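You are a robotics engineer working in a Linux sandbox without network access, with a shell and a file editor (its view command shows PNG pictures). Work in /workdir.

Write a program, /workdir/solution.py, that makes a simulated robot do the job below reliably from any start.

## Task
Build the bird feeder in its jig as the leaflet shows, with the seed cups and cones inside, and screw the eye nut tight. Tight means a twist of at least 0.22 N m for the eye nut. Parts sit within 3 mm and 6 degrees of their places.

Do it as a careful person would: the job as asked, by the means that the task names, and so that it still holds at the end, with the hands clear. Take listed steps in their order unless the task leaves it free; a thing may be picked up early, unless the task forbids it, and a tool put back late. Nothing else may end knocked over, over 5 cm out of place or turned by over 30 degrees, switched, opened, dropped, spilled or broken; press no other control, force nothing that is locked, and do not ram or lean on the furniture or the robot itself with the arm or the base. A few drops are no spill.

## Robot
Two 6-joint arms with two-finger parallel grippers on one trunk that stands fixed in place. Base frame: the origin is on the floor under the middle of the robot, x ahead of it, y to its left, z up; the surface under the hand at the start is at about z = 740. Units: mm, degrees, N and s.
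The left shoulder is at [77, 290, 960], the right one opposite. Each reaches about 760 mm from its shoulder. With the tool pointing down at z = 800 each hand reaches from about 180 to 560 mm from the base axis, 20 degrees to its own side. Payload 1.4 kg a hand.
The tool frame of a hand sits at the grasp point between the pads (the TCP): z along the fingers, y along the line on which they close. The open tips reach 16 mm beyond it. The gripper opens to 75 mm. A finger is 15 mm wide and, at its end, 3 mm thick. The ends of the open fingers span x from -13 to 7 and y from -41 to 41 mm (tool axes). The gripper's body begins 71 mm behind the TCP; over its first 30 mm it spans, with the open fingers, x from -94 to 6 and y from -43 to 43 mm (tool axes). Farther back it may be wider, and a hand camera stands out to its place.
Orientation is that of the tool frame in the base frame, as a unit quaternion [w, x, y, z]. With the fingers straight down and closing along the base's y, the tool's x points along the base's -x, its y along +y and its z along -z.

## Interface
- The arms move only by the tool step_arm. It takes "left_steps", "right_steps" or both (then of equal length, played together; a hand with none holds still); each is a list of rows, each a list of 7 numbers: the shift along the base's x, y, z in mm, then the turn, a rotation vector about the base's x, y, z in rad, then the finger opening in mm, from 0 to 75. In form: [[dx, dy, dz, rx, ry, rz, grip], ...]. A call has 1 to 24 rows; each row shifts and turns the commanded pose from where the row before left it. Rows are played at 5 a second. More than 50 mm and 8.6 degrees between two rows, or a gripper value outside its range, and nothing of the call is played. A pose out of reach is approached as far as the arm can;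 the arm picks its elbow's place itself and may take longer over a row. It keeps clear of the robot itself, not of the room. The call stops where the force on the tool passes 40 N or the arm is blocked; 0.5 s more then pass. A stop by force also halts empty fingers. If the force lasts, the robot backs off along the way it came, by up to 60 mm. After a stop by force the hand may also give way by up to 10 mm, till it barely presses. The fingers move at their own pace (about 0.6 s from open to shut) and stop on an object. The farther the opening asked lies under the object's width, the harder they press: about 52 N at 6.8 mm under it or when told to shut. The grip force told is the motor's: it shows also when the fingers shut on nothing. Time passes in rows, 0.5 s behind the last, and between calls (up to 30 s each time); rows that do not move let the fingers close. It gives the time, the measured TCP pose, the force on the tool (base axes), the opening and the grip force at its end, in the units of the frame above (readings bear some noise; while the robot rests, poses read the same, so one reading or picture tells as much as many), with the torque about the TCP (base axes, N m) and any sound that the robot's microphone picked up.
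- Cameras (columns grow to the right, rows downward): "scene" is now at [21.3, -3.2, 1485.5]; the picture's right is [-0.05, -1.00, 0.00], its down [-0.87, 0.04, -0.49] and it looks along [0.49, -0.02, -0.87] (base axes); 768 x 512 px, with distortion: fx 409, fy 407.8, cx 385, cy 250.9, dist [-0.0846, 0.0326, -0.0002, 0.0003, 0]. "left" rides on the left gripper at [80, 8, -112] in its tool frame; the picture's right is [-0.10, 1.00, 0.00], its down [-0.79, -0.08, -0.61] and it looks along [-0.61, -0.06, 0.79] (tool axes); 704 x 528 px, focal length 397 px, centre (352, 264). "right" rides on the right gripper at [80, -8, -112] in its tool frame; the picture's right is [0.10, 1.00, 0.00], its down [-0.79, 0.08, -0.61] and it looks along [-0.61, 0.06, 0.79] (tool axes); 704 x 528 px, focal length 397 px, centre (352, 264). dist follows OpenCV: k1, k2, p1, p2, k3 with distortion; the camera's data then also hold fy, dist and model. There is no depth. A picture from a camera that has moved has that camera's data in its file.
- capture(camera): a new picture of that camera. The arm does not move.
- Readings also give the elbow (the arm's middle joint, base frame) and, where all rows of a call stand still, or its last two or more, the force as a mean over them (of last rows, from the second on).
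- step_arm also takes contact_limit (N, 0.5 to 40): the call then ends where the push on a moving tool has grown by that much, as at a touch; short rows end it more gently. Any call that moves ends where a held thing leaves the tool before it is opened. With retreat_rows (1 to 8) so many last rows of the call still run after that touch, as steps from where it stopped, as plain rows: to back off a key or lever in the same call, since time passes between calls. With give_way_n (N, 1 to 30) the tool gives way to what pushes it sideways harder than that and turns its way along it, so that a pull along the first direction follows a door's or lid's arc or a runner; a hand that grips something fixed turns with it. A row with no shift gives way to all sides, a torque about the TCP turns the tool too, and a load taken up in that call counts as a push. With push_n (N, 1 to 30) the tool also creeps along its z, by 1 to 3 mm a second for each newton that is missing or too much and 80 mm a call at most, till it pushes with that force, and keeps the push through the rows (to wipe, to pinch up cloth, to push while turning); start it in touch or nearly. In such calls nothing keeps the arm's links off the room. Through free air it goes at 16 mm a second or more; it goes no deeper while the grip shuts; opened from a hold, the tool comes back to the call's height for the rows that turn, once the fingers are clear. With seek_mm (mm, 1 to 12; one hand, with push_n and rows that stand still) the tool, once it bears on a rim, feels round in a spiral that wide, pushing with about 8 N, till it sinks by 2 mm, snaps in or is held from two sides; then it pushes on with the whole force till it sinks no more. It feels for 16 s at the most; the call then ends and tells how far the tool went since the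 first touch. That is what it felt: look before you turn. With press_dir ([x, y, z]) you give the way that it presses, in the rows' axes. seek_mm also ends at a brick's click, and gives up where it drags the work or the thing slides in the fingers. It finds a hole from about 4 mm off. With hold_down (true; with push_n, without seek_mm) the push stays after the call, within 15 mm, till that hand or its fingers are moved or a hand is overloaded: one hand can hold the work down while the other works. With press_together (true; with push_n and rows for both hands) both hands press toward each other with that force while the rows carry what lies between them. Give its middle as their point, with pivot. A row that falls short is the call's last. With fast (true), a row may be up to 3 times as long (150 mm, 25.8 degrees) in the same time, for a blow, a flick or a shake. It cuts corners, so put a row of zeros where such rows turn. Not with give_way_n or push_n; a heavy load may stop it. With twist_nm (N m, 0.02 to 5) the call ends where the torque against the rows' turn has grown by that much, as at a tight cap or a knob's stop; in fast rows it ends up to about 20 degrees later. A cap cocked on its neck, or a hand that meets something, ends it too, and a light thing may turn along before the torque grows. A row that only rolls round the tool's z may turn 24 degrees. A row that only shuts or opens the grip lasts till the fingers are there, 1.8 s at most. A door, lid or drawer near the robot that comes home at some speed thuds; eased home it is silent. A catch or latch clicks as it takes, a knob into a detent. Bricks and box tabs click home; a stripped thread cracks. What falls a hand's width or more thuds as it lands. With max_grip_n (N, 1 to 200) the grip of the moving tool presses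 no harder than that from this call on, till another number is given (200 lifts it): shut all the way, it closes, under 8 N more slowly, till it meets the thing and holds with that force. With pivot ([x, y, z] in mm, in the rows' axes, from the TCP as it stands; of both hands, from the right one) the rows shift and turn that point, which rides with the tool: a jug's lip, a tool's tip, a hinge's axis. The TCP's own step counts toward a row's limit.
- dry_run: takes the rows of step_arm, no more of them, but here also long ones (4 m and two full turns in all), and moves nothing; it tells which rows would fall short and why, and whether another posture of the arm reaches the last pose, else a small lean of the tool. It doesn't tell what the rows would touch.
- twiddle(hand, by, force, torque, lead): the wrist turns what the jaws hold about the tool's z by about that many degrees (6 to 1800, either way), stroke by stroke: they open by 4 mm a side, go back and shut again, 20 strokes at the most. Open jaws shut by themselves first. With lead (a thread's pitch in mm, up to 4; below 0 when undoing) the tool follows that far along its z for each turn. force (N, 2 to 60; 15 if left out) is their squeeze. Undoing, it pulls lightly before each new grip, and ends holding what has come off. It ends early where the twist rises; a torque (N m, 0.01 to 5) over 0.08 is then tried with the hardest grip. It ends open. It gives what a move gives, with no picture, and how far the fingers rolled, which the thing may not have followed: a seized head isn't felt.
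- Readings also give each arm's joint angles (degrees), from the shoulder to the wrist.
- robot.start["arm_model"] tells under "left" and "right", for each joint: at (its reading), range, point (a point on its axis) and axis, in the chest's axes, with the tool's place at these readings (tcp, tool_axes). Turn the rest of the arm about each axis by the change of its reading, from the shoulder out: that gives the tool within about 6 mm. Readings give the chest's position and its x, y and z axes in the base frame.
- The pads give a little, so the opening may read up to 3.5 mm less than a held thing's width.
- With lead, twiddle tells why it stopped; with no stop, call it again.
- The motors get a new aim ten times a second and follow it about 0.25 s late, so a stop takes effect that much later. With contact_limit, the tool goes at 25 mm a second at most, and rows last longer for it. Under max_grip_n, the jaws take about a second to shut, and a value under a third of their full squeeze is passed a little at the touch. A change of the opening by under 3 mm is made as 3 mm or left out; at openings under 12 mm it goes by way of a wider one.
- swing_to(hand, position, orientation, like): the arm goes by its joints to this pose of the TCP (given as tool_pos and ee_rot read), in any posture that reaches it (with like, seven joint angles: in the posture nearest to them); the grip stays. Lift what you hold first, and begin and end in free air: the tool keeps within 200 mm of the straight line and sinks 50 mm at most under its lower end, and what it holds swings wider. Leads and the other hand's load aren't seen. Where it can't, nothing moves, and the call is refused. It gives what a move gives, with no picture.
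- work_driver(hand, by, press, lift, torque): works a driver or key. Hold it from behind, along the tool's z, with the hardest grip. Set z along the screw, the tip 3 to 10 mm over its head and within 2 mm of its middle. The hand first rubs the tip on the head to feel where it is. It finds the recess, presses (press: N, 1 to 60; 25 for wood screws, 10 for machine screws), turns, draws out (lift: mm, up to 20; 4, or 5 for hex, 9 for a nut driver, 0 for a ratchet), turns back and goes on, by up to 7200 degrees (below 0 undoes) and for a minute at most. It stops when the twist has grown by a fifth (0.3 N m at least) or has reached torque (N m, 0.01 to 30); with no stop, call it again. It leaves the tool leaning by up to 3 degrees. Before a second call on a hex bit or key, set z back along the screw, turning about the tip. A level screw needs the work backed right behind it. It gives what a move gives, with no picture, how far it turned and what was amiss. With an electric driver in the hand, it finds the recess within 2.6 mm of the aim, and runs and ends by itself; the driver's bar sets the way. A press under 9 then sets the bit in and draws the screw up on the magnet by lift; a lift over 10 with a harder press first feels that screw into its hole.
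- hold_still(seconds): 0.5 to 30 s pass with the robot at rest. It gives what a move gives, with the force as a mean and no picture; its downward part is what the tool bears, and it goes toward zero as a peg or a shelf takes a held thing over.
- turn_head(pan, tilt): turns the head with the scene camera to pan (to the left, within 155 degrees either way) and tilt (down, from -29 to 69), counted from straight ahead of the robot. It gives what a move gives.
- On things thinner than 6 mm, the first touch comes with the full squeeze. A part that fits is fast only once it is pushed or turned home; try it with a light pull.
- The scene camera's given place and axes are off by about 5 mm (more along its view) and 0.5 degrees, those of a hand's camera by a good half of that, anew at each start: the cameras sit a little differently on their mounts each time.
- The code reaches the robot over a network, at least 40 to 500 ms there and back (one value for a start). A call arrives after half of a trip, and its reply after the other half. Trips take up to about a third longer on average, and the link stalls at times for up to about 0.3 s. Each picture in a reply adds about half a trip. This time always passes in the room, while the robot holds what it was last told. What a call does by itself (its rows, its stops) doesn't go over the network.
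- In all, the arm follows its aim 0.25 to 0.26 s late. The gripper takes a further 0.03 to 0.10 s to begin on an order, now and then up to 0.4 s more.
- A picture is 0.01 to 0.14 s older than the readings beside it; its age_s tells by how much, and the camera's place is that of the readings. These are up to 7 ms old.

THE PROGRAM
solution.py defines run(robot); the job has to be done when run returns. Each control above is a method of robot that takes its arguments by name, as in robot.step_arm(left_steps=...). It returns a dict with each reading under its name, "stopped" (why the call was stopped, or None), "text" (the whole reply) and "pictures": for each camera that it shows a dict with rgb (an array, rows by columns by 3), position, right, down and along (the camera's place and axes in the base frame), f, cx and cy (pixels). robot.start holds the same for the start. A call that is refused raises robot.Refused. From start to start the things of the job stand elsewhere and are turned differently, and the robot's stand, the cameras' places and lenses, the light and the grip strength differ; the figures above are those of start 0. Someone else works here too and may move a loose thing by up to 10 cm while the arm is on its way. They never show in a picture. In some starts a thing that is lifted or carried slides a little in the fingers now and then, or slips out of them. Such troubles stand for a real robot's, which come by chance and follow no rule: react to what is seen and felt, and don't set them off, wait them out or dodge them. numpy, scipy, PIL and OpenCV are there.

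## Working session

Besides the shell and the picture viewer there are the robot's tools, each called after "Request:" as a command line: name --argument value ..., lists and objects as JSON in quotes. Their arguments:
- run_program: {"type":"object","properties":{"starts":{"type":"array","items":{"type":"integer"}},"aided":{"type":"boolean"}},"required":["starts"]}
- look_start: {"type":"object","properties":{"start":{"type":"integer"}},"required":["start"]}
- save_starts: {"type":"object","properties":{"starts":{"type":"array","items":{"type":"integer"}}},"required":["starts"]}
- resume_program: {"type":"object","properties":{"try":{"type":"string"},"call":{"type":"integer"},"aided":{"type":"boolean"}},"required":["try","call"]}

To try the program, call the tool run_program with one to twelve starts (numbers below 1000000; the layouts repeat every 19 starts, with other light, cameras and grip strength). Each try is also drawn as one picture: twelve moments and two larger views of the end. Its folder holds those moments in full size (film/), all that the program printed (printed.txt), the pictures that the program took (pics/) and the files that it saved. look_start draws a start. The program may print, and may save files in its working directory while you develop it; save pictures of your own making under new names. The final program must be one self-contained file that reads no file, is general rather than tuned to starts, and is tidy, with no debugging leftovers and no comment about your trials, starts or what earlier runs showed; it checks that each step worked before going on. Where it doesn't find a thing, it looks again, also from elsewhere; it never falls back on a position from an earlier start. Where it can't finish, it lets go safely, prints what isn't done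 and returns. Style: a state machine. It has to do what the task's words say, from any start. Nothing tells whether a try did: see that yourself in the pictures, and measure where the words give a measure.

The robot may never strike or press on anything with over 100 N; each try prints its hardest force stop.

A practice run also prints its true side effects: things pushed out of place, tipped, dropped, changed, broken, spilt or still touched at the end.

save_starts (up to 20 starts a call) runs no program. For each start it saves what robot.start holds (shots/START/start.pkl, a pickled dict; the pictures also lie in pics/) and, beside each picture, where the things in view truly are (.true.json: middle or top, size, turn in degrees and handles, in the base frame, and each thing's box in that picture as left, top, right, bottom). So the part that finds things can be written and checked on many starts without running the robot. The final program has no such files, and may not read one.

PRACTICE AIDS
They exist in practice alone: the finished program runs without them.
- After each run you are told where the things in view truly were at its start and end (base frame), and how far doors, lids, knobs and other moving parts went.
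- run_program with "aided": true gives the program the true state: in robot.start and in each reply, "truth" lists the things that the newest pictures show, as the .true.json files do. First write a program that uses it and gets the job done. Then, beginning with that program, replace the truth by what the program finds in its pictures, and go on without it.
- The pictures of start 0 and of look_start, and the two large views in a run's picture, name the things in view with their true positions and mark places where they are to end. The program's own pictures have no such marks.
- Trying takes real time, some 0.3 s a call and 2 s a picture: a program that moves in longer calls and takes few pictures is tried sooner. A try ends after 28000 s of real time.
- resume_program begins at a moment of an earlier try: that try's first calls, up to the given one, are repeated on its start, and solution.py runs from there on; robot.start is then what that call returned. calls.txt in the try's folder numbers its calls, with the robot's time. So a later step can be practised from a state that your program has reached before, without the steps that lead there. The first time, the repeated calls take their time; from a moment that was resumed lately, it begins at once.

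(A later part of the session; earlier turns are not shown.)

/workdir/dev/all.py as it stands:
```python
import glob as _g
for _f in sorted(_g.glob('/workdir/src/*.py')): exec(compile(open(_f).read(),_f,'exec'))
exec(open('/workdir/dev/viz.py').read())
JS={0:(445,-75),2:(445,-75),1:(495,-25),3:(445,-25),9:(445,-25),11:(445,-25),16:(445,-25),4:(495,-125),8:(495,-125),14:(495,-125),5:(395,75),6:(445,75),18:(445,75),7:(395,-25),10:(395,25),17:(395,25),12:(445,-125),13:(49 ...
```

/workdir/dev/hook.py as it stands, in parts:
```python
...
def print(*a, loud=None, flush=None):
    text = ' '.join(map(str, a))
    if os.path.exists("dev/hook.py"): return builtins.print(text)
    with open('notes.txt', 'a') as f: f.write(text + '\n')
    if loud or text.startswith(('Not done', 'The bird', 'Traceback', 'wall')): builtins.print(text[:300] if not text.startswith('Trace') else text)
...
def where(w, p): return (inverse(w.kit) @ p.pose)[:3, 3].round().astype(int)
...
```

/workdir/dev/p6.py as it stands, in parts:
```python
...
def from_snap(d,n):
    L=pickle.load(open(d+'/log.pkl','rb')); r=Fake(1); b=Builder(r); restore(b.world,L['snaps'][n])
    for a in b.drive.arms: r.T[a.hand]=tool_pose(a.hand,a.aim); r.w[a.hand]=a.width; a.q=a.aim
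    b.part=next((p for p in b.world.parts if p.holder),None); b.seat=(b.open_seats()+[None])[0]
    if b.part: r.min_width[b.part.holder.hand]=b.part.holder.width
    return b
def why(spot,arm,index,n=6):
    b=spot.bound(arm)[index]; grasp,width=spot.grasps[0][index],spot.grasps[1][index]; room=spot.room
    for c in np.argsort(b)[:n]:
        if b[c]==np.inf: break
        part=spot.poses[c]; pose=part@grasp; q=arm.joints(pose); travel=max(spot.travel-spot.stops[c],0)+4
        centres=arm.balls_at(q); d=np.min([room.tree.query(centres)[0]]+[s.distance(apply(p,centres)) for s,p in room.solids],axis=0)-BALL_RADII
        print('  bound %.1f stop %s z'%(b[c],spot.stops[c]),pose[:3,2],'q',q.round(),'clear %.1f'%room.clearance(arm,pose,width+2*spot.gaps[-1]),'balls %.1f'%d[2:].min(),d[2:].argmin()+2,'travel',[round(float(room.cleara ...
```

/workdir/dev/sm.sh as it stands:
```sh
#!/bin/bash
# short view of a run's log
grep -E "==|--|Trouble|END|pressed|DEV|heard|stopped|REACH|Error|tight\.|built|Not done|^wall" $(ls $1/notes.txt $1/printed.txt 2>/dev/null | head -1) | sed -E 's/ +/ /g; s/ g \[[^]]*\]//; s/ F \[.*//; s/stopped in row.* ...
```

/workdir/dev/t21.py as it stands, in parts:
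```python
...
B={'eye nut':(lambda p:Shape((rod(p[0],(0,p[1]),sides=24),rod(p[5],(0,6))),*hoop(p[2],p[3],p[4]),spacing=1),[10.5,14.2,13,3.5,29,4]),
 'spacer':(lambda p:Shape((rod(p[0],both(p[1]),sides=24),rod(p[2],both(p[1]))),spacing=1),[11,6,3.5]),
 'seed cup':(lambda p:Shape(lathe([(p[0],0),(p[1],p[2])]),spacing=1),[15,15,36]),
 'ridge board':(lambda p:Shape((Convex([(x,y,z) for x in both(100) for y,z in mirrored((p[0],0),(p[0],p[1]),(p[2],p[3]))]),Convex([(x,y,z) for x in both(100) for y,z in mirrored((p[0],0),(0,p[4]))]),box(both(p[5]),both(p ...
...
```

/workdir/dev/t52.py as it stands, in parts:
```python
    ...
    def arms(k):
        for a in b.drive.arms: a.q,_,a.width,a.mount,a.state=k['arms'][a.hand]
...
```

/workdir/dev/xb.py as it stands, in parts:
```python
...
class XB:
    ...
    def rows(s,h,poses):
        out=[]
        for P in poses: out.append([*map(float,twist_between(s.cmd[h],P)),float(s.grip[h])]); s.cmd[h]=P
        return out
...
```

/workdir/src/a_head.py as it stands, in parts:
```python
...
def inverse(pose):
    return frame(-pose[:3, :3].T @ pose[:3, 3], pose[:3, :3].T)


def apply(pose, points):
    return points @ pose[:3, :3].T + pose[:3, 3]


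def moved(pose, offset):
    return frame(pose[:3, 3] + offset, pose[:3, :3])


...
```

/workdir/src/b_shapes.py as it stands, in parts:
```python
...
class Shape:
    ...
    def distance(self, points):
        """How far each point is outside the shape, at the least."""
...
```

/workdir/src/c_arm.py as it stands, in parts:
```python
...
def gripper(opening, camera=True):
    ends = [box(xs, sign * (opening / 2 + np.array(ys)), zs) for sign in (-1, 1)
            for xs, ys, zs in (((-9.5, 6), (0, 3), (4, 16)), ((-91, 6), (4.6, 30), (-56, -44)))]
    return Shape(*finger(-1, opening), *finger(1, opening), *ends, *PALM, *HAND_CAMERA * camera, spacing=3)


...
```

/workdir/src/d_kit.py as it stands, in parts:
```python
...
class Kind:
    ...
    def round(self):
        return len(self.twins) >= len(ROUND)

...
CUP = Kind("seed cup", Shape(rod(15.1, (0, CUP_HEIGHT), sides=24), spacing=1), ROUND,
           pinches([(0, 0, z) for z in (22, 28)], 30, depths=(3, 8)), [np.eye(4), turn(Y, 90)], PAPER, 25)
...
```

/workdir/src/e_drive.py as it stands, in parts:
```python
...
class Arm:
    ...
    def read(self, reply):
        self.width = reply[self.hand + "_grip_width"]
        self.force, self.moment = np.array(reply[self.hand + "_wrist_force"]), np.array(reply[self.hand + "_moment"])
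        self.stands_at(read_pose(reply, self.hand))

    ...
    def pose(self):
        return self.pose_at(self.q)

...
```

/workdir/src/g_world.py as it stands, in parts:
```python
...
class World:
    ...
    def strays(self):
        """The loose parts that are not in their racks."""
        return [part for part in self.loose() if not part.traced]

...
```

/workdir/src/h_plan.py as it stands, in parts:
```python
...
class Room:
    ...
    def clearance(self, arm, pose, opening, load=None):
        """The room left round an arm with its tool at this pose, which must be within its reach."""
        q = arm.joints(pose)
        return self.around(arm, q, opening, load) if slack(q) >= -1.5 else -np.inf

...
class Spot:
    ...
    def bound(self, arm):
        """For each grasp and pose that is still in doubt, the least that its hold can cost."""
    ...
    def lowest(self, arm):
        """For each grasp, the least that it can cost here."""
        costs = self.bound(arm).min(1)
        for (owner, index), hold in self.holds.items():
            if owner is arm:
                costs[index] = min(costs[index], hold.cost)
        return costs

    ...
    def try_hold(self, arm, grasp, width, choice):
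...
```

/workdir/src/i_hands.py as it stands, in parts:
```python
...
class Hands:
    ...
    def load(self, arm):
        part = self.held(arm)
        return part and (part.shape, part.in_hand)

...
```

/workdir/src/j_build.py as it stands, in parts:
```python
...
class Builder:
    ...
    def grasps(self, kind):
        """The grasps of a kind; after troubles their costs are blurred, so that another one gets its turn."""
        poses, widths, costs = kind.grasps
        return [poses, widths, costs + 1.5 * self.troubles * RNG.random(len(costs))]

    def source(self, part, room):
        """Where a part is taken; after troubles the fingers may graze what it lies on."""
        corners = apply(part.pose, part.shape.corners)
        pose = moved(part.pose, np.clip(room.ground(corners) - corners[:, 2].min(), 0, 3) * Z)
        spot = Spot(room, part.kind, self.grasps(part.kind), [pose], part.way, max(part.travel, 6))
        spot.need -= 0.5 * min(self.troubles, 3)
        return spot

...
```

```bash
cd /workdir; dev/sm.sh runs/027_start140 260 | head -60; grep -n "survey" runs/027_start140/notes.txt | cut -c1-600 | head -4; cat dev/p2.py
```

```text
 == take perch [-128 142 -17] for 0 call 24 cost 6.4 right z [ 0.1 -0. -1. ] [ 0.1 -0. -1. ] stop 0 sl 32 8s
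 -- fit perch [-128 141 14] for 0 call 33 cost 3.2 right z [ 0.1 -0. -1. ] [ 0.1 -0. -1. ] stop 0 sl 31 0s
 END [-0.1 -0.1 1.6] tilt [-0.1 1.2 0.2]
 == take perch [-128 184 -17] for 1 call 52 cost 7.8 left z [ 0.1 -0. -1. ] [ 0.3 -1. -0. ] stop 0.0 sl 27 HANDOVER 25s
 -- hand_over perch [-126 184 15] for 1 call 61 cost 4.5 left z [ 0.1 0. -1. ] [ 0.1 -1. -0. ] stop 0.0 sl 29 HANDOVER 16s
 -- fit perch [ -11 -125 262] for 1 call 82 cost 1.4 right z [ 0.3 0.9 -0.4] [ 0.6 -0. -0.8] stop 0 sl 58 0s
 END [ 0.1 -0.6 1.7] tilt [0.1 1.4 0.2]
 pressed [-2.8 -1.2 3.4] [ 3.4 -0.8 0.5]
 END [ 0.1 -0.6 1.8] tilt [0.1 1.4 0.1]
 == take perch [-128 226 -17] for 2 call 121 cost 5.1 left z [-0. 0. -1.] [-0. 0. -1.] stop 0 sl 31 1s
 -- fit perch [-127 225 15] for 2 call 130 cost 1.4 left z [ 0. -0. -1.] [-0. 0. -1.] stop 0 sl 31 0s
 END [ 0.7 -0.3 1.8] tilt [ 0. -0.4 0.4]
 pressed [-0.3 -2.5 6.1] [-6.6 3.7 1.1]
 END [0.7 0.3 2. ] tilt [ 0.5 -0.4 0.5]
 == take perch [-128 268 -17] for 3 call 160 cost 10.2 left z [ 0.1 -0. -1. ] [ 0.1 -0. -1. ] stop 9 sl 48 2s
 -- fit perch [-127 268 14] for 3 call 169 cost 8.2 left z [ 0.1 0. -1. ] [ 0.1 0. -1. ] stop 9 sl 47 0s
 END [ 0.5 -0. 1.7] tilt [-0.4 -0.8 0.2]
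 pressed [-0.2 -4.2 16. ] [-0.2 -1.2 4.4]
 END [ 0.4 -0.1 1.1] tilt [-0.7 -0.9 0.2]
 == take seed cup [-58 398 -30] for 4 call 207 cost 3.2 left z [-0. -0.1 -1. ] [-0.1 -0.1 -1. ] stop 0 sl 22 4s
 -- fit seed cup [-59 396 2] for 4 call 218 cost 1.9 left z [-0. -0.1 -1. ] [-0. -0.1 -1. ] stop 0 sl 22 0s
 END [-0.2 0.7 -0.2] tilt [-0.9 -0.3 -0. ]
Trouble: no way was found to take the seed cup.
Not done: put in the seed cup; put in the cone; put in the cone; put in the gable; put in the gable; put in the side rail; put in the side rail; put in the ridge beam; put in the roof slat; put in the roof slat; put in the roof slat; put in the roof slat; put 
wall 1885 {'step_arm': 936, 'capture': 150} cpu 635 MB 313
5:   survey [(' beam', 4.8, 20, -405, -18, 2), ('board', 4.6, -63, 475, -38, 2), ('pacer', 3.7, -116, -257, -22, 2), ('cone', 3.3, -120, -82, -31, 1), ('d cup', 3.2, -58, 398, -30, 4), ('cone', 2.8, -189, -391, -30, 2), ('e nut', 2.5, -115, -355, -29, 1), ('d cup', 1.7, 77, -176, -3, 91)] missing [] 16s
125:   survey [(' beam', 4.8, 20, -405, -18, 2), ('board', 4.6, -63, 475, -38, 2), ('pacer', 3.7, -116, -257, -22, 2), ('cone', 3.3, -120, -82, -31, 1), ('cone', 2.8, -189, -391, -30, 2), ('e nut', 2.5, -115, -355, -29, 1), ('d cup', 1.7, 77, -176, -3, 91)] missing [] 0s
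133:   survey [(' beam', 4.8, 20, -405, -18, 2), ('board', 4.6, -63, 475, -38, 2), ('pacer', 3.7, -116, -257, -22, 2), ('cone', 3.3, -120, -82, -31, 1), ('cone', 2.8, -189, -391, -30, 2), ('e nut', 2.5, -115, -355, -29, 1), ('d cup', 2.1, -207, 373, -37, 1)] missing [] 14s
139:   survey [(' beam', 4.8, 20, -405, -18, 2), ('board', 4.6, -63, 475, -38, 2), ('pacer', 3.7, -116, -257, -22, 2), ('cone', 3.3, -120, -82, -31, 1), ('cone', 2.8, -189, -391, -30, 2), ('e nut', 2.5, -115, -355, -29, 1), ('d cup', 2.1, -207, 373, -37, 1)] missing [] 0s
# offline check of the whole logic with perfect eyes: python3 dev/p2.py "[0,1]"
exec(open('/workdir/dev/all.py').read()); exec(open('/workdir/dev/fake.py').read()); exec(open('/workdir/dev/hook.py').read())
F={**pickle.load(open('dev/found_a.pkl','rb')),**pickle.load(open('dev/found_b.pkl','rb'))}
def flook(self,arms,part=None,hoped=()):
    self.refresh()
    if part: part.cov=spread(.1,.1)
    return True
World.sort_ends=lambda *a:True
World.look=flook; Fitting.tell=lambda *a:None
_note=note
def note(*a):
    if a[0] not in ('shut','nut','turned'): _note(*a)
_grasp=Hands.grasp
def fgrasp(self,part,hold):
    self.drive.robot.min_width[hold.arm.hand]=hold.width-1
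    ok=_grasp(self,part,hold)
    if ok: part.grip(hold.arm,nudged(np.eye(4),RNG.normal(0,(1.3,.2,.9,.003,.02,.003)))@part.in_hand)
    return ok
Hands.grasp=fgrasp
_let=Hands.let_go
def flet(self,part,hold):
    self.drive.robot.min_width[hold.arm.hand]=0; return _let(self,part,hold)
Hands.let_go=flet
_seated=Fitting.seated; _rd=Screwing.run_down; EMPTY=-1
Screwing.run_down=lambda s:(_rd(s),setattr(s.nut,"pose",s.nut.pose@shift(z=-4)),s.height()>NUT_HOME+1)[2]; Screwing.tighten=lambda s:True
def fseated(self):
    self.part.pose=min((self.world.kit@self.seat.pose@t for t in self.part.kind.twins),key=lambda p:gap(p,self.part.pose)[1]); return _seated(self)
Fitting.seated=fseated; World.shows=lambda *a:True
Builder.survey=lambda self:self.choose
def setup(n):
    r=Fake(n%19); b=Builder(r); w=b.world; rng=np.random.default_rng(n); w.set_kit(shift(*JS[n%19]+rng.normal(0,4,2)*(n>18),778)); w.missing=[]
    for a in b.drive.arms:
        if n>18: a.state[:6]=rng.normal(0,(.6,.6,.7,2.2,1.8,1.8)); a.state[18:20]=rng.normal(0,6,2)
    for name,p in F[n%19+19]:
        k=KINDS[name]; w.parts.append(Part(k.shape,w.kit@p,spread(1,1),False,k))
    for a in b.drive.arms: b.hands.park(a); b.drive.set_grip(a,AJAR)
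    return b
if __name__=='__main__':
  for n in eval(sys.argv[1]):
    t=time.time(); b=setup(n); print('=====',n,JS[n%19],flush=True); b.run(b.choose); print('open',len(b.open_seats()),'calls',b.robot.n,'sim %.0f'%b.robot.t,'cpu %.0f'%(time.time()-t),flush=True)
```

```bash
cd /workdir; cat src/d_kit.py
```

```text
# ---------------------------------------------------------------- the kit; its origin is the middle of the base's top

TABLE_HEIGHT = 740.0
MAT_TOP, TABLE_TOP, ROD_TOP, ROOF_PITCH = -30.0, -38.0, 146.7, 22.0
LEAD_IN, THREAD_PITCH, NUT_HOME, EYE = 4.3, 1.0, 136.3, 28.7
CUP_HEIGHT = 36.0
SIGNS = (-1, 1)


def roof(x):
    return 107.0 - abs(x) * np.tan(np.radians(ROOF_PITCH))


def on_roof(x):
    return shift(x, 0, roof(x)) @ turn(Y, np.sign(x) * ROOF_PITCH)


def mirrored(*outline):
    return [(sign * x, z) for sign in SIGNS for x, z in outline]


BASE = Shape(
    (box(both(70.1), both(95.1), (-20, 0)),
     *[box(both(20.2), (s * 71.8, s * 84.2), (-18, 0)) for s in SIGNS],
     *[rod(15.3, (-15, 0), shift(s * 32), 32) for s in SIGNS],
     *[box((s * 45, s * 70.1), (t * 39.8, t * 50.2), (-15.1, -4.7)) for s in SIGNS for t in SIGNS]),
    rod(2.9, (0, ROD_TOP)), *[rod(2.9, (0, 15.7), shift(0, s * 45)) for s in SIGNS])
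JIG_AND_RACKS = Shape(
    box(both(78.2), both(103.1), (MAT_TOP, -20)),
    *[(box((s * 50.2, s * 78.2), (t * 75.1, t * 103.1), (-20, -12)),
       box((s * 50.2, s * 70.1), (t * 75.1, t * 95.1), (-20, -12))) for s in SIGNS for t in SIGNS],
    box((-35.3, 115.3), (-215.8, -134.2), (MAT_TOP, -14)),
    *[box((x - 5, x + 5), (122, 400), (MAT_TOP, -22)) for x in (-15, 95)],
    *[box((x - 3.9, x + 3.9), (125, 284.6), (MAT_TOP, -22)) for x in (-145.5, -110.5)],
    *[box((x - 8, x + 8), (-375, -235), (MAT_TOP, -20)) for x in (0, 80)],
    *[box((x - 8, x + 8), (y + t * 3.5, y + t * 9.7), (-20, -11)) for x in (0, 80) for y in (-255, -305) for t in SIGNS],
    *[rod(2.5, (MAT_TOP, -16), shift(-115, y)) for y in (-160.3, -230.3)])
MAT = Shape(box((-190, 149.7), both(409.7), (TABLE_TOP, MAT_TOP)), spacing=4)
TABLE = Shape(box((-220, 500), both(900), (TABLE_TOP - 100, TABLE_TOP)))
LEAFLET = Shape(box((165, 400), (-330, 330), (TABLE_TOP, 40)), box((200, 400), (-330, 330), (40, 130)),
                box((240, 400), (-330, 330), (130, 260)))

TURNED = [turn(Z, angle) for angle in (0, 180)]
ROUND = [turn(Z, angle) for angle in range(0, 360, 15)]


def pinches(points, width, cost=0.0, axes=np.eye(4), depths=(0, 6, 10)):
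    """Places where the pads can take a part, closing along y of the given axes."""
    return [(shift(*point) @ axes, width, cost + 0.02 * abs(point[0]), depths) for point in points]


@dataclass(eq=False)
class Kind:
    """One kind of part: its shape, the turns that leave it alike, how it can be held and how it can lie.

    The blur is the factor by which a fit of its edges is less certain than their number suggests.
    """
    name: str
    shape: Shape
    twins: list
    pinches: list
    rests: list
    tones: tuple
    squeeze: float = 200
    blur: float = 20

    @property
    def long(self):
        return self.shape.radius > 50

    @property
    def round(self):
        return len(self.twins) >= len(ROUND)

    @cached_property
    def template(self):
        """A few points on the edges (place, direction, face normals, whether round), and a few inside."""
        place, tangent, _, first, second, smooth, length, _ = self.shape.outline
        chosen = RNG.choice(len(place), 130, p=length / length.sum())
        direction = np.where(smooth[:, None], unit(first + second), tangent)
        inner = RNG.uniform(self.shape.corners.min(0), self.shape.corners.max(0), (600, 3))
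        inner = inner[self.shape.distance(inner) < -1.5][:24]
        return *[column[chosen].astype(np.float32) for column in (place, direction, first, second)], smooth[chosen], inner

    @cached_property
    def grasps(self):
        """Poses of the tool in the part's frame, with the width held and how poor the hold is."""
        found = []
        for pinch, width, cost, depths in self.pinches:
            for depth, lean, flip in itertools.product(depths, range(0, 360, 10), TURNED):
                pose = pinch @ turn(Y, lean) @ flip @ shift(2.5 - 0.2 * depth, 0, -depth)
                if gripper(width + 2).distance(apply(inverse(pose), self.shape.skin)).min() > 0:
                    found.append((pose, width, cost + 0.1 * depth))
        return [np.array(column) for column in zip(*found)]


# Tones: red over green and green over blue (as logarithms, less those of the mat), and how busy the texture is,
# each as a mean and a spread.
WOOD = (((0.37, 0.44, 0.05), (0.06, 0.06, 0.1)),)
RED = (((0.97, 0.2, 0.03), (0.15, 0.1, 0.1)),)
GREEN = (((-0.37, 0.35, 0.03), (0.1, 0.08, 0.1)),)
SEEDS = (((0.28, 0.5, 0.11), (0.06, 0.08, 0.05)),)
PAPER = (((0.13, 0.19, 0.03), (0.06, 0.08, 0.04)), ((0.21, 0.41, 0.035), (0.04, 0.06, 0.02)),
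         ((0.2, 0.45, 0.1), (0.07, 0.08, 0.05)))
STEEL = (((0.08, 0.1, 0.15), (0.1, 0.12, 0.08)), ((0.19, 0.24, 0.07), (0.05, 0.06, 0.06)))
TONES = (WOOD, RED, GREEN, SEEDS, PAPER, STEEL)
BACKGROUND = (((0.26, 0.39, 0.01), (0.035, 0.04, 0.02)), ((0, 0, 0.01), (0.04, 0.05, 0.02)))

ACROSS = turn(X, 90)
PERCH = Kind("perch", Shape(Convex([(s * x, y, z) for s in SIGNS for x, half in ((31.5, 5), (33, 3.5))
                                    for y in both(half) for z in both(half)])),
             [turn(X, angle) @ end for angle in range(0, 360, 90) for end in TURNED],
             pinches([(x, 0, 0) for x in (5, 12, 18, 24)], 10, depths=(6, 10, 14))
             + pinches([(x, 0, 0) for x in (1, 8)], 10, 0.3, turn(Y, 5), (10, 15)), [np.eye(4)], WOOD, 30)
CUP = Kind("seed cup", Shape(rod(15.1, (0, CUP_HEIGHT), sides=24), spacing=1), ROUND,
           pinches([(0, 0, z) for z in (22, 28)], 30, depths=(3, 8)), [np.eye(4), turn(Y, 90)], PAPER, 25)
CONE = Kind("cone", Shape(lathe([(12.4, 0), (17.3, 7), (19.1, 17), (18.3, 29), (15.3, 41), (10.5, 50), (4, 54.3)]), spacing=1), ROUND,
            pinches([(0, 0, 20)], 37, depths=(2, 6)), [np.eye(4), turn(Y, 100)], SEEDS, 25, 400)
GABLE = Kind("gable", Shape(
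    (box(both(72), both(6), (0, 24.4)), *[box((s * 58.5, s * 65.7), both(6), (11.6, 24.4)) for s in SIGNS]),
    box(both(20), both(6), (-16, 0)),
    *[slab(mirrored(*pair), 6) for pair in (((58.5, 24.4), (39.9, 29.2)), ((39.9, 29.2), (32, 43.3)),
                                            ((32, 43.3), (35.9, 59.4)))],
    (slab(mirrored((35.9, 59.4), (56, 73.7), (56, roof(56)), (7.7, roof(7.7))), 6), box(both(7.7), both(6), (85.2, 104))),
    *[rod(2.9, (0, 9.1), on_roof(s * x)) for s in SIGNS for x in (19.4, 50)]), TURNED,
    pinches([(0, 0, 72), (0, 0, 55), (24, 0, 80), (42, 0, 78), (20, 0, 45), (45, 0, 13)], 12, depths=(0, 6))
    + pinches([(0, 0, -8)], 40, 2, turn(Z, 90), (6, 10)), [ACROSS], WOOD)
RAIL = Kind("side rail", Shape((box(both(94), both(3), both(13)),
                                *[box((s * 71.2, s * 85), both(3), (-13, -5.2)) for s in SIGNS])), TURNED,
            pinches([(x, 0, 4) for x in (0, 15, 28, 42, 56)], 6) + pinches([(x, 0, 0) for x in (0, 50)], 26, 2, ACROSS, (10, 13)),
            [ACROSS, np.eye(4), turn(X, 180)], RED)
BEAM = Kind("ridge beam", Shape((box(both(94), both(7), both(12)), box(both(3.5), both(3.5), both(12)),
                                 *[box((s * 71.3, s * 84.8), both(7), (-12, -6.4)) for s in SIGNS])), TURNED,
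            pinches([(x, 0, 3) for x in (0, 16, 30, 44, 58)], 14) + pinches([(x, 0, 0) for x in (0, 25, 50)], 24, 2, ACROSS, (6, 10)),
            [np.eye(4), ACROSS, turn(X, 180)], WOOD)
SLAT = Kind("roof slat", Shape((box(both(100), both(16), both(3.5)), *[rod(3.5, both(3.5), shift(s * 78)) for s in SIGNS])),
            [end @ face for end in TURNED for face in (np.eye(4), turn(X, 180))],
            pinches([(x, 0, 0) for x in (0, 20, 38, 55)], 32, depths=(8, 11, 13, 14.3)), [np.eye(4)], GREEN)
BOARD = Kind("ridge board", Shape((Convex([(x, y, z) for x in both(100) for y, z in mirrored((15, 0), (15, 12), (12, 15))]),
                                   Convex([(x, y, z) for x in both(100) for y, z in mirrored((15, 0), (0, 6))]),
                                   box(both(3.6), both(3.6), (0, 15)))), TURNED,
             pinches([(x, 0, 6) for x in (0, 18, 36, 54, 72)], 30, depths=(7, 10, 12))
             + pinches([(x, 0, 7.5) for x in (0, 25, 50)], 30, 1, depths=(14,)), [np.eye(4), turn(X, 180), ACROSS], RED)
BEAD = Kind("spacer", Shape((rod(11.1, both(5.1), sides=24), rod(3.4, both(5.1))), spacing=1),
            [spin @ face for spin in ROUND for face in (np.eye(4), turn(X, 180))],
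            pinches([(0, 0, 0)], 22, depths=(8, 11, 13)), [np.eye(4), ACROSS], WOOD)
NUT = Kind("eye nut", Shape((rod(10.5, (0, 14.2), sides=24), rod(3.6, (0, 8))), *hoop(12.5, 3.4, EYE), spacing=1), TURNED,
           pinches([(0, 0, 38)], 7, depths=(2,)) + pinches([(0, 0, EYE)], 32, 1, turn(Z, 90), (8, 12, 14))
           + [pinch for angle in range(0, 180, 30) for pinch in pinches([(0, 0, 7)], 21, 0, turn(Z, angle), (8, 11, 13))],
           [np.eye(4), turn(X, 104.5)], STEEL)

RACKED = ([(PERCH, shift(-127.7, 142 + 42 * k, -17), 0) for k in range(4)]
          + [(SLAT, shift(40, 142 + 60 * k, -18.5), 0) for k in range(4)]
          + [(GABLE, shift(40, y, -14), 16) for y in (-150, -200)]
          + [(RAIL, shift(40, y, -7), 9) for y in (-255, -305)])
LOOSE = (CUP, CUP, CONE, CONE, BEAM, BOARD, BEAD, NUT)
PRESSABLE = (PERCH, RAIL, BEAM, SLAT, BOARD)


@dataclass(eq=False)
class Seat:
    """A part's place in the feeder, and the way it goes in.

    The gates are the distances short of home at which something has to enter; the nose is the point that enters first,
    or the middle of two that lie the reach to either side. It may be let go at one of the stops, rolled by one of the rolls.
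    """
    kind: Kind
    pose: np.ndarray
    way: np.ndarray
    gates: tuple
    nose: tuple
    reach: float = 0.0
    stops: tuple = (0,)
    rolls: tuple = (0,)
    spins: tuple = (0,)

    @property
    def travel(self):
        return self.gates[0]


ALONG = turn(Z, 90)
LEAFLET_STEPS = (
    [Seat(PERCH, shift(s * 81, t * 45, -10), -s * X, (22,), (-s * 33, 0, 0), stops=(0, 5, 9)) for s in (1, -1) for t in SIGNS],
    [Seat(CUP, shift(s * 32, 0, -15), -Z, (15,), (0, 0, 0), stops=(0, 7)) for s in (1, -1)],
    [Seat(CONE, shift(0, s * 45), -Z, (15.7,), (0, 0, 0)) for s in SIGNS],
    [Seat(GABLE, shift(0, s * 78, 0.8), -Z, (15.2,), (0, 0, -16), 20) for s in (1, -1)],
    [Seat(RAIL, shift(s * 62.1, 0, 17.2) @ ALONG, -Z, (12.6, 7.8), (0, 0, -5.2), 78, (0, 4)) for s in (1, -1)],
    [Seat(BEAM, shift(0, 0, 92.5) @ ALONG, -Z, (66.2, 24.3, 5.6), (0, 0, -12), 78, (0, 15))],
    [Seat(SLAT, shift(z=1) @ on_roof(x) @ shift(z=3.5) @ ALONG, -on_roof(x)[:3, 2], (9.1,), (0, 0, -3.5), 78, (0, 3, 4.6, 6),
          np.sign(x) * np.array((0, 6, 11))) for x in (-50, 50, 19.4, -19.4)],
    [Seat(BOARD, shift(0, 0, 110.1) @ ALONG, -Z, (30.6,), (0, 0, 6), stops=(0, 8))],
    [Seat(BEAD, shift(0, 0, 130.7), -Z, (21.1,), (0, 0, -5.1), stops=(0, 6, 12))],
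    [Seat(NUT, shift(0, 0, ROD_TOP - LEAD_IN), -Z, (LEAD_IN,), (0, 0, 0), spins=range(0, 180, 15))])
```

```bash
cd /workdir; cat > dev/t70.py <<'E'
__name__='x'; exec(open('/workdir/dev/p6.py').read())
L=pickle.load(open('runs/027_start140/log.pkl','rb')); print(sorted(L['snaps']))
n=sorted(L['snaps'])[-3]
b=from_snap('runs/027_start140',n); w=b.world
print(w.kit[:3,3], w.stand.pose[:3,3])
part=[p for p in w.strays() if p.kind is CUP][0]; print(part.pose)
room=w.room(None,[part,*w.strays()]); arm=b.drive.arms[0]
s=b.source(part,room); lo=s.lowest(arm)+s.grasps[2]; print(np.sort(lo)[:12])
for i in np.argsort(lo)[:8]:
    print(i, s.grasps[0][i][:3,3], s.grasps[0][i][:3,2]); why(s,arm,i,3)
E
time python3 dev/t70.py; ls runs/027_start140; ls runs/027_start140/pics | tail -5; ls shots | head -50 | tr '\n' ' '
```

```text
[15, 24, 33, 52, 61, 82, 121, 130, 160, 169, 207, 218, 237, 239, 250, 252, 267, 269, 280, 282, 293, 295, 306, 308, 319, 321, 332, 334, 345]
[399.56 -25.42 778.  ] [0. 0. 0.]
[[ -0.41  -0.9   -0.1  200.15]
 [  0.89  -0.38  -0.23 356.94]
 [  0.17  -0.19   0.97 741.12]
 [  0.     0.     0.     1.  ]]
[0.55 0.55 0.57 0.57 0.59 0.59 0.61 0.61 0.68 0.68 0.73 0.73]
186 [-0.15  0.   31.55] [-0.5   0.   -0.87]
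  bound 0.2 stop 0 z [-0.29 -0.1  -0.95] q [-26.  23. 139.  37.  88.  15.] clear -12.2 balls 51.5 13 travel [-9.6, -9.6, -10.2] False
  bound 0.2 stop 0 z [-0.2  -0.19 -0.96] q [-34.  21. 142.  34.  83.  21.] clear -24.0 balls 28.1 13 travel [-20.8, -20.8, -20.8] False
  bound 0.3 stop 0 z [-0.36  0.01 -0.93] q [-18.  26. 137.  39.  93.   9.] clear -6.7 balls 68.4 13 travel [-6.0, -8.1, -8.1] False
175 [ 0.15  0.   31.55] [ 0.5   0.   -0.87]
  bound 0.2 stop 0 z [-0.29 -0.1  -0.95] q [-26.  23. 139.  37.  88.  15.] clear -12.2 balls 51.5 13 travel [-9.6, -9.6, -10.2] False
  bound 0.2 stop 0 z [-0.2  -0.19 -0.96] q [-34.  21. 142.  34.  83.  21.] clear -24.0 balls 28.1 13 travel [-20.8, -20.8, -20.8] False
  bound 0.3 stop 0 z [-0.36  0.01 -0.93] q [-18.  26. 137.  39.  93.   9.] clear -6.7 balls 68.4 13 travel [-6.0, -8.1, -8.1] False
184 [-0.76  0.   31.47] [-0.34  0.   -0.94]
  bound 0.3 stop 0 z [-0.21  0.09 -0.97] q [-17.  16. 146.  30.  94.  10.] clear -9.1 balls 44.9 13 travel [-9.1, -9.1, -9.1] False
  bound 0.3 stop 0 z [-0.17  0.01 -0.99] q [-24.  14. 148.  28.  90.  17.] clear -18.5 balls 31.3 13 travel [-16.2, -16.0, -16.0] False
  bound 0.3 stop 0 z [-0.24  0.17 -0.96] q [-10.  18. 145.  30.  98.   2.] clear -5.3 balls 52.6 13 travel [-5.3, -5.3, -5.3] False
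177 [ 0.76  0.   31.47] [ 0.34  0.   -0.94]
  bound 0.3 stop 0 z [-0.21  0.09 -0.97] q [-17.  16. 146.  30.  94.  10.] clear -9.1 balls 44.9 13 travel [-9.1, -9.1, -9.1] False
  bound 0.3 stop 0 z [-0.17  0.01 -0.99] q [-24.  14. 148.  28.  90.  17.] clear -18.5 balls 31.3 13 travel [-16.2, -16.0, -16.0] False
  bound 0.3 stop 0 z [-0.24  0.17 -0.96] q [-10.  18. 145.  30.  98.   2.] clear -5.3 balls 52.6 13 travel [-5.3, -5.3, -5.3] False
42 [-0.15  0.   25.55] [-0.5   0.   -0.87]
  bound 0.3 stop 0 z [-0.2  -0.19 -0.96] q [-34.  22. 142.  32.  83.  21.] clear -23.4 balls 28.7 13 travel [-20.1, -20.1, -20.1] False
  bound 0.3 stop 0 z [-0.29 -0.1  -0.95] q [-26.  25. 139.  35.  88.  15.] clear -11.6 balls 52.1 13 travel [-9.0, -9.0, -9.0] False
  bound 0.3 stop 0 z [-0.36  0.01 -0.93] q [-19.  27. 137.  37.  93.   9.] clear -5.8 balls 69.0 13 travel [-4.1, -5.2, -7.4] False
31 [ 0.15  0.   25.55] [ 0.5   0.   -0.87]
  bound 0.3 stop 0 z [-0.2  -0.19 -0.96] q [-34.  22. 142.  32.  83.  21.] clear -23.4 balls 28.7 13 travel [-20.1, -20.1, -20.1] False
  bound 0.3 stop 0 z [-0.29 -0.1  -0.95] q [-26.  25. 139.  35.  88.  15.] clear -11.6 balls 52.1 13 travel [-9.0, -9.0, -9.0] False
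  bound 0.3 stop 0 z [-0.36  0.01 -0.93] q [-19.  27. 137.  37.  93.   9.] clear -5.8 balls 69.0 13 travel [-4.1, -5.2, -7.4] False
40 [-0.76  0.   25.47] [-0.34  0.   -0.94]
  bound 0.3 stop 0 z [-0.21  0.09 -0.97] q [-17.  18. 146.  28.  94.   9.] clear -8.2 balls 45.6 13 travel [-8.2, -8.2, -8.2] False
  bound 0.3 stop 0 z [-0.17  0.01 -0.99] q [-24.  15. 148.  27.  90.  17.] clear -17.9 balls 31.9 13 travel [-15.6, -15.6, -15.4] False
  bound 0.4 stop 0 z [-0.24  0.17 -0.96] q [-10.  20. 145.  29.  98.   2.] clear -4.4 balls 53.2 13 travel [-4.4, -4.4, -4.4] False
33 [ 0.76  0.   25.47] [ 0.34  0.   -0.94]
  bound 0.3 stop 0 z [-0.21  0.09 -0.97] q [-17.  18. 146.  28.  94.   9.] clear -8.2 balls 45.6 13 travel [-8.2, -8.2, -8.2] False
  bound 0.3 stop 0 z [-0.17  0.01 -0.99] q [-24.  15. 148.  27.  90.  17.] clear -17.9 balls 31.9 13 travel [-15.6, -15.6, -15.4] False
  bound 0.4 stop 0 z [-0.24  0.17 -0.96] q [-10.  20. 145.  29.  98.   2.] clear -4.4 balls 53.2 13 travel [-4.4, -4.4, -4.4] False
calls.txt
film
film.png
log.pkl
notes.txt
pics
printed.txt
solution.py
381_left.png
383_right.json
383_right.png
385_right.json
385_right.png
0 1 10 11 12 13 14 15 16 17 18 2 3 4 5 6 7 8 9 
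real	0m2.124s
user	0m2.730s
sys	0m0.290s
```

```bash
cd /workdir; ls runs/027_start140/pics | tr '\n' ' ' | cut -c1-3000; grep -n -i "cup" runs/027_start140/printed.txt | head; sed -n 125,200p runs/027_start140/notes.txt | cut -c1-400; python3 - <<'E'
import json,glob
for f in glob.glob('/workdir/shots/7/pics/*scene*.true.json'):
    J=json.load(open(f))
    for t in (J if isinstance(J,list) else J.get('things',J)):
        s=str(t)
        if 'cup' in s or 'cone' in s: print(s[:300])
E
```

```text
000_left.json 000_left.png 000_right.json 000_right.png 000_scene.json 000_scene.png 004_scene.json 004_scene.png 006_left.json 006_left.png 008_left.json 008_left.png 010_left.json 010_left.png 013_right.json 013_right.png 015_right.json 015_right.png 017_right.json 017_right.png 018_scene.json 018_scene.png 020_left.json 020_left.png 023_left.json 023_left.png 025_right.json 025_right.png 028_right.json 028_right.png 032_right.json 032_right.png 034_right.json 034_right.png 039_right.json 039_right.png 043_right.json 043_right.png 044_left.json 044_left.png 047_right.json 047_right.png 048_left.json 048_left.png 052_right.json 052_right.png 053_left.json 053_left.png 061_right.json 061_right.png 062_left.json 062_left.png 067_left.json 067_left.png 069_left.json 069_left.png 074_left.json 074_left.png 082_right.json 082_right.png 083_left.json 083_left.png 085_right.json 085_right.png 086_left.json 086_left.png 094_right.json 094_right.png 095_left.json 095_left.png 104_right.json 104_right.png 105_left.json 105_left.png 107_right.json 107_right.png 108_left.json 108_left.png 111_right.json 111_right.png 112_left.json 112_left.png 115_right.json 115_right.png 116_left.json 116_left.png 122_right.json 122_right.png 123_left.json 123_left.png 131_right.json 131_right.png 132_left.json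 132_left.png 135_right.json 135_right.png 141_right.json 141_right.png 142_left.json 142_left.png 146_left.json 146_left.png 149_left.json 149_left.png 153_left.json 153_left.png 159_left.json 159_left.png 160_right.json 160_right.png 162_left.json 162_left.png 163_right.json 163_right.png 166_left.json 166_left.png 167_right.json 167_right.png 174_left.json 174_left.png 175_right.json 175_right.png 178_left.json 178_left.png 184_left.json 184_left.png 185_right.json 185_right.png 190_left.json 190_left.png 192_left.json 192_left.png 196_left.json 196_left.png 198_left.json 198_left.png 199_right.json 199_right.png 201_left.json 201_left.png 202_right.json 202_right.png 206_left.json 206_left.png 207_right.json 207_right.png 209_left.json 209_left.png 210_right.json 210_right.png 218_left.json 218_left.png 219_right.json 219_right.png 225_left.json 225_left.png 226_right.json 226_right.png 229_left.json 229_left.png 235_left.json 235_left.png 236_right.json 236_right.png 239_left.json 239_left.png 243_left.json 243_left.png 245_left.json 245_left.png 249_left.json 249_left.png 252_left.json 252_left.png 253_right.json 253_right.png 256_left.json 256_left.png 257_right.json 257_right.png 260_left.json 260_left.png 261_right.json 261_right.png 267_left.json 267_left.png 268_right.json 268_right.png 275_scene.json 275_scene.png 277_left.json 277_left.png 279_left.json 279_left.png 281_right.json 281_right.png 283_right.json 283_right.png 289_scene.json 289_scene.png 291_left.json 291_left.png 293_left.json 293_left.png 295_right.json 295_right.png 297_right.json 297_right.png 299_right.json 299_right.png 301_left.json 301_left.png 307_scene.json 307_scene.png 309_left.
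1:Not done: put in the seed cup; put in the cone; put in the cone; put in the gable; put in the gable; put in the side rail; put in the side rail; put in the ridge beam; put in the roof slat; put in the roof slat; put in the roof slat; put in the roof slat; put in the ridge board; put in the spacer; p
   survey [(' beam', 4.8, 20, -405, -18, 2), ('board', 4.6, -63, 475, -38, 2), ('pacer', 3.7, -116, -257, -22, 2), ('cone', 3.3, -120, -82, -31, 1), ('cone', 2.8, -189, -391, -30, 2), ('e nut', 2.5, -115, -355, -29, 1), ('d cup', 1.7, 77, -176, -3, 91)] missing [] 0s
Trouble: no way was found to take the seed cup.
      look l#257 d0.7/0.3
      look l#259 d0.3/0.2
      look r#261 d1.8/0.2
      look r#263 d0.2/0.1
      look r#265 d1.7/0.7
      look l#267 d1.5/0.3
   survey [(' beam', 4.8, 20, -405, -18, 2), ('board', 4.6, -63, 475, -38, 2), ('pacer', 3.7, -116, -257, -22, 2), ('cone', 3.3, -120, -82, -31, 1), ('cone', 2.8, -189, -391, -30, 2), ('e nut', 2.5, -115, -355, -29, 1), ('d cup', 2.1, -207, 373, -37, 1)] missing [] 14s
Trouble: no way was found to take the seed cup.
      look l#274 d0.5/0.2
      look l#276 d0.5/0.1
      look r#278 d1.5/0.4
      look r#280 d0.3/0.1
   survey [(' beam', 4.8, 20, -405, -18, 2), ('board', 4.6, -63, 475, -38, 2), ('pacer', 3.7, -116, -257, -22, 2), ('cone', 3.3, -120, -82, -31, 1), ('cone', 2.8, -189, -391, -30, 2), ('e nut', 2.5, -115, -355, -29, 1), ('d cup', 2.1, -207, 373, -37, 1)] missing [] 0s
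Trouble: no way was found to take the seed cup.
      look l#287 d0.4/0.2
      look l#289 d0.6/0.1
      look r#291 d1.2/0.2
      look r#293 d0.2/0.1
   survey [(' beam', 4.8, 20, -405, -18, 2), ('board', 4.6, -63, 475, -38, 2), ('pacer', 3.7, -116, -257, -22, 2), ('cone', 3.3, -120, -82, -31, 1), ('cone', 2.8, -189, -391, -30, 2), ('e nut', 2.5, -115, -355, -29, 1), ('d cup', 1.6, -206, 374, -37, 2)] missing [] 1s
Trouble: no way was found to take the seed cup.
      look l#300 d0.5/0.2
      look l#302 d0.6/0.2
      look r#304 d1.4/0.2
      look r#306 d0.5/0.1
   survey [(' beam', 4.8, 20, -405, -18, 2), ('board', 4.6, -63, 475, -38, 2), ('pacer', 3.7, -116, -257, -22, 2), ('cone', 3.3, -120, -82, -31, 1), ('cone', 2.8, -189, -391, -30, 2), ('e nut', 2.5, -115, -355, -29, 1), ('d cup', 1.6, -206, 374, -37, 2)] missing [] 0s
Trouble: no way was found to take the seed cup.
      look l#313 d0.6/0.3
      look l#315 d0.4/0.2
      look r#317 d1.2/0.2
      look r#319 d0.4/0.3
   survey [(' beam', 4.8, 20, -405, -18, 2), ('board', 4.6, -63, 475, -38, 2), ('pacer', 3.7, -116, -257, -22, 2), ('cone', 3.3, -120, -82, -31, 1), ('cone', 2.8, -189, -391, -30, 2), ('e nut', 2.5, -115, -355, -29, 1), ('d cup', 1.8, -203, 381, -37, 15)] missing [] 1s
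Trouble: no way was found to take the seed cup.
      look l#326 d0.6/0.3
      look l#328 d0.2/0.2
      look r#330 d0.9/0.1
      look r#332 d0.5/0.2
   survey [(' beam', 4.8, 20, -405, -18, 2), ('board', 4.6, -63, 475, -38, 2), ('pacer', 3.7, -116, -257, -22, 2), ('cone', 3.3, -120, -82, -31, 1), ('cone', 2.8, -189, -391, -30, 2), ('e nut', 2.5, -115, -355, -29, 1), ('d cup', 1.8, -203, 381, -37, 15)] missing [] 0s
Trouble: no way was found to take the seed cup.
      look l#339 d0.4/0.2
      look l#341 d0.5/0.2
      look r#343 d1.1/0.2
      look r#345 d0.3/0.2
   survey [(' beam', 4.8, 20, -405, -18, 2), ('board', 4.6, -63, 475, -38, 2), ('pacer', 3.7, -116, -257, -22, 2), ('cone', 3.3, -120, -82, -31, 1), ('cone', 2.8, -189, -391, -30, 2), ('e nut', 2.5, -115, -355, -29, 1), ('d cup', 2.0, -203, 382, -41, 14)] missing [] 1s
Trouble: no way was found to take the seed cup.
Not done: put in the seed cup; put in the cone; put in the cone; put in the gable; put in the gable; put in the side rail; put in the side rail; put in the ridge beam; put in the roof slat; put in the roof slat; put in the roof slat; put in the roof slat; put in the ridge board; put in the spacer; put in the eye nut; tighten the eye nut.
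wall 1885 {'step_arm': 936, 'capture': 150} cpu 635 MB 313
{'name': 'seed cup', 'centre': [189.0, 348.0, 760.0], 'size': [30.0, 30.0, 40.0], 'yaw': 17.0, 'tilt': 0, 'foot_top_z': [740.0, 779.0], 'box': [201, 330, 222, 341]}
{'name': 'seeded cone', 'centre': [207.0, -416.0, 775.0], 'size': [36.0, 36.0, 54.0], 'yaw': 2.0, 'tilt': 0, 'foot_top_z': [748.0, 802.0], 'box': [547, 277, 569, 296]}
```

View /workdir/runs/027_start140/film.png

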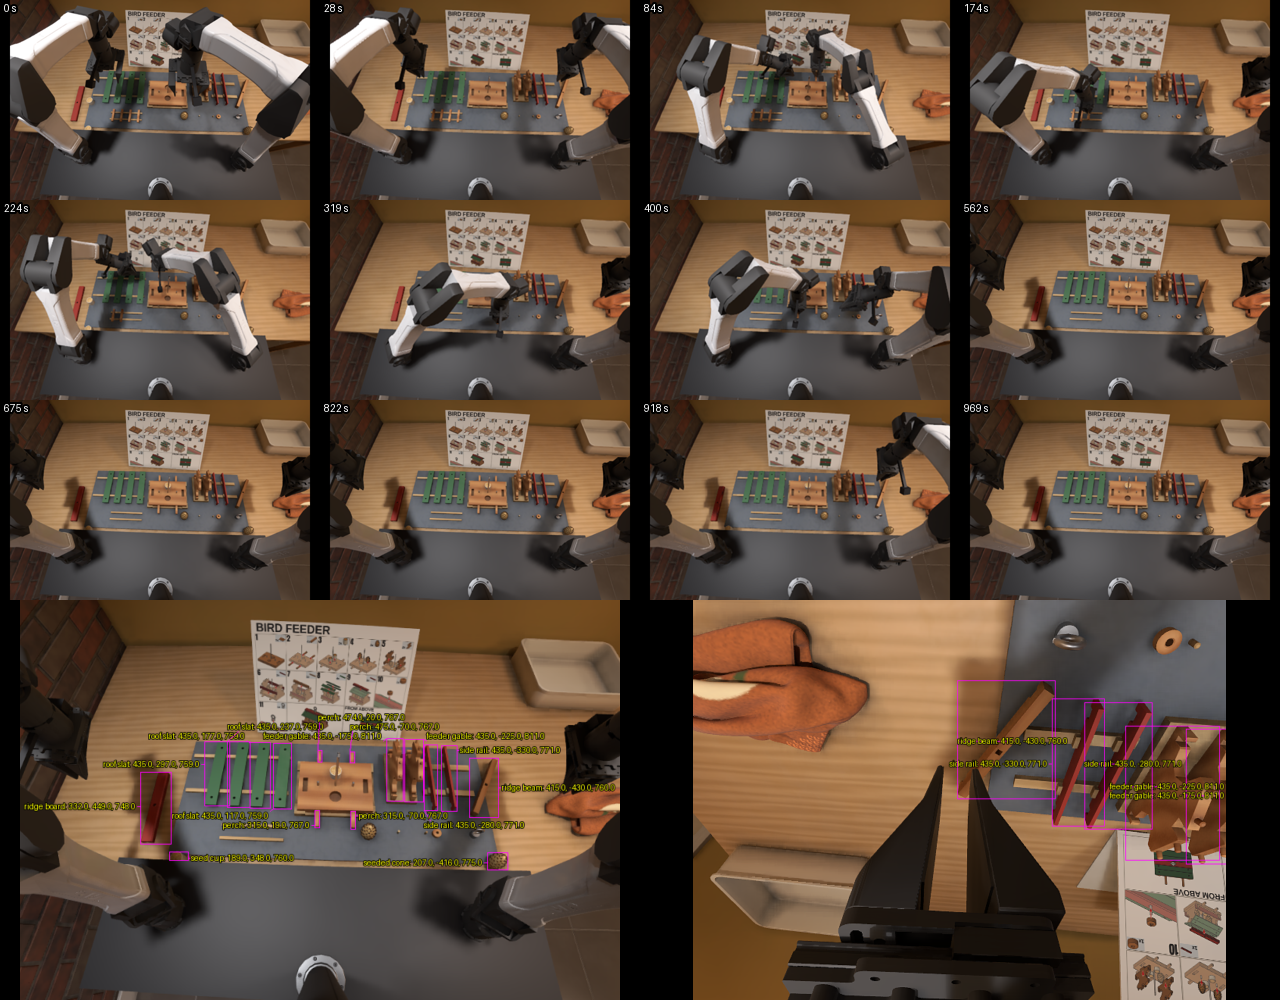

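```bash
cd /workdir; cat > dev/t70.py <<'E'
__name__='x'; exec(open('/workdir/dev/p6.py').read())
b=from_snap('runs/027_start140',267); w=b.world
print(w.kit[:3,3], w.stand.pose[:3,3]); 
part=[p for p in w.strays() if p.kind is CUP][0]; print(part.pose)
room=w.room(None,[part,*w.strays()]); arm=b.drive.arms[0]; print(w.stand.pose[:3,3], arm.state[18:24])
s=b.source(part,room); B=s.bound(arm); rows=[]
for i,c in zip(*np.where(B<8)):
    if c%2: continue
    grasp,width=s.grasps[0][i],s.grasps[1][i]; pose=s.poses[c]@grasp
    own=apply(pose,gripper(round(width+8)).wire); ds=[sol.distance(apply(p,own)) for sol,p in room.solids]
    rows.append((min(d.min() for d in ds),i,c,[round(float(d.min()),1) for d in ds],apply(inverse(pose),own[ds[1].argmin()]).round(),pose[:3,2],pose[:3,1]))
rows.sort(key=lambda r:-r[0]); print(len(rows))
for r in rows[:12]:
    i,c=r[1:3]; grasp,width=s.grasps[0][i],s.grasps[1][i]; pose=s.poses[c]@grasp
    print(*r[1:],'B %.1f'%B[i,c], 'cl %.1f'%room.clearance(arm,pose,width+8), 'up',[round(float(room.clearance(arm,moved(pose,Z*h),width)),1) for h in (5,10,30,60,100)],bool(s.try_hold(arm,grasp,width,c)))
E
time python3 dev/t70.py
```

```text
[399.56 -25.42 778.  ] [0. 0. 0.]
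[[ -0.38  -0.92  -0.   196.2 ]
 [  0.92  -0.38   0.01 349.26]
 [ -0.01   0.     1.   741.44]
 [  0.     0.     0.     1.  ]]
[6.43 1.58 0.02] [ 5.11 -2.06  4.75 -0.   -0.01 -0.  ]
420
105 4 [8.5, -0.2, 12.7, 231.1] [  6. -22.  14.] [-0.34  0.03 -0.94] [ 0.13  0.99 -0.01] B 0.3 cl -0.2 up [-1.8, -1.8, -1.8, -1.8, -1.8] False
112 16 [8.5, -0.2, 12.7, 231.1] [  6. -22.  14.] [-0.34  0.03 -0.94] [ 0.13  0.99 -0.01] B 0.3 cl -0.2 up [-1.8, -1.8, -1.8, -1.8, -1.8] False
31 4 [6.8, -1.3, 8.1, 207.3] [  6. -23.   6.] [-0.49  0.05 -0.87] [ 0.13  0.99 -0.01] B 0.6 cl -1.3 up [-2.8, -5.9, -5.9, -5.9, -5.9] False
42 16 [6.8, -1.3, 8.1, 207.3] [  6. -23.   6.] [-0.49  0.05 -0.87] [ 0.13  0.99 -0.01] B 0.6 cl -1.3 up [-2.8, -5.9, -5.9, -5.9, -5.9] False
33 4 [8.4, -1.4, 8.3, 233.7] [  6. -23.   6.] [-0.34  0.03 -0.94] [ 0.13  0.99 -0.01] B 0.4 cl -1.4 up [-0.9, -4.1, -4.4, -4.4, -4.4] False
40 16 [8.4, -1.4, 8.3, 233.7] [  6. -23.   6.] [-0.34  0.03 -0.94] [ 0.13  0.99 -0.01] B 0.4 cl -1.4 up [-0.9, -4.1, -4.4, -4.4, -4.4] False
103 4 [10.4, -1.7, 11.9, 204.0] [  6. -22.  14.] [-0.49  0.05 -0.87] [ 0.13  0.99 -0.01] B 0.5 cl -1.7 up [-2.5, -2.5, -2.5, -2.5, -2.5] False
114 16 [10.4, -1.7, 11.9, 204.0] [  6. -22.  14.] [-0.49  0.05 -0.87] [ 0.13  0.99 -0.01] B 0.5 cl -1.7 up [-2.5, -2.5, -2.5, -2.5, -2.5] False
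177 4 [11.1, -1.8, 14.3, 233.7] [  6. -22.  14.] [-0.34  0.03 -0.94] [ 0.13  0.99 -0.01] B 0.3 cl -1.8 up [-4.4, -4.4, -4.4, -4.4, -4.4] False
184 16 [11.1, -1.8, 14.3, 233.7] [  6. -22.  14.] [-0.34  0.03 -0.94] [ 0.13  0.99 -0.01] B 0.3 cl -1.8 up [-4.4, -4.4, -4.4, -4.4, -4.4] False
249 4 [10.7, -2.3, 18.7, 231.1] [  6. -22.  16.] [-0.34  0.03 -0.94] [ 0.13  0.99 -0.01] B 0.3 cl -2.3 up [-1.8, -1.8, -1.8, -1.8, -1.8] False
256 16 [10.7, -2.3, 18.7, 231.1] [  6. -22.  16.] [-0.34  0.03 -0.94] [ 0.13  0.99 -0.01] B 0.3 cl -2.3 up [-1.8, -1.8, -1.8, -1.8, -1.8] False
real	0m1.445s
user	0m2.134s
sys	0m0.178s
```

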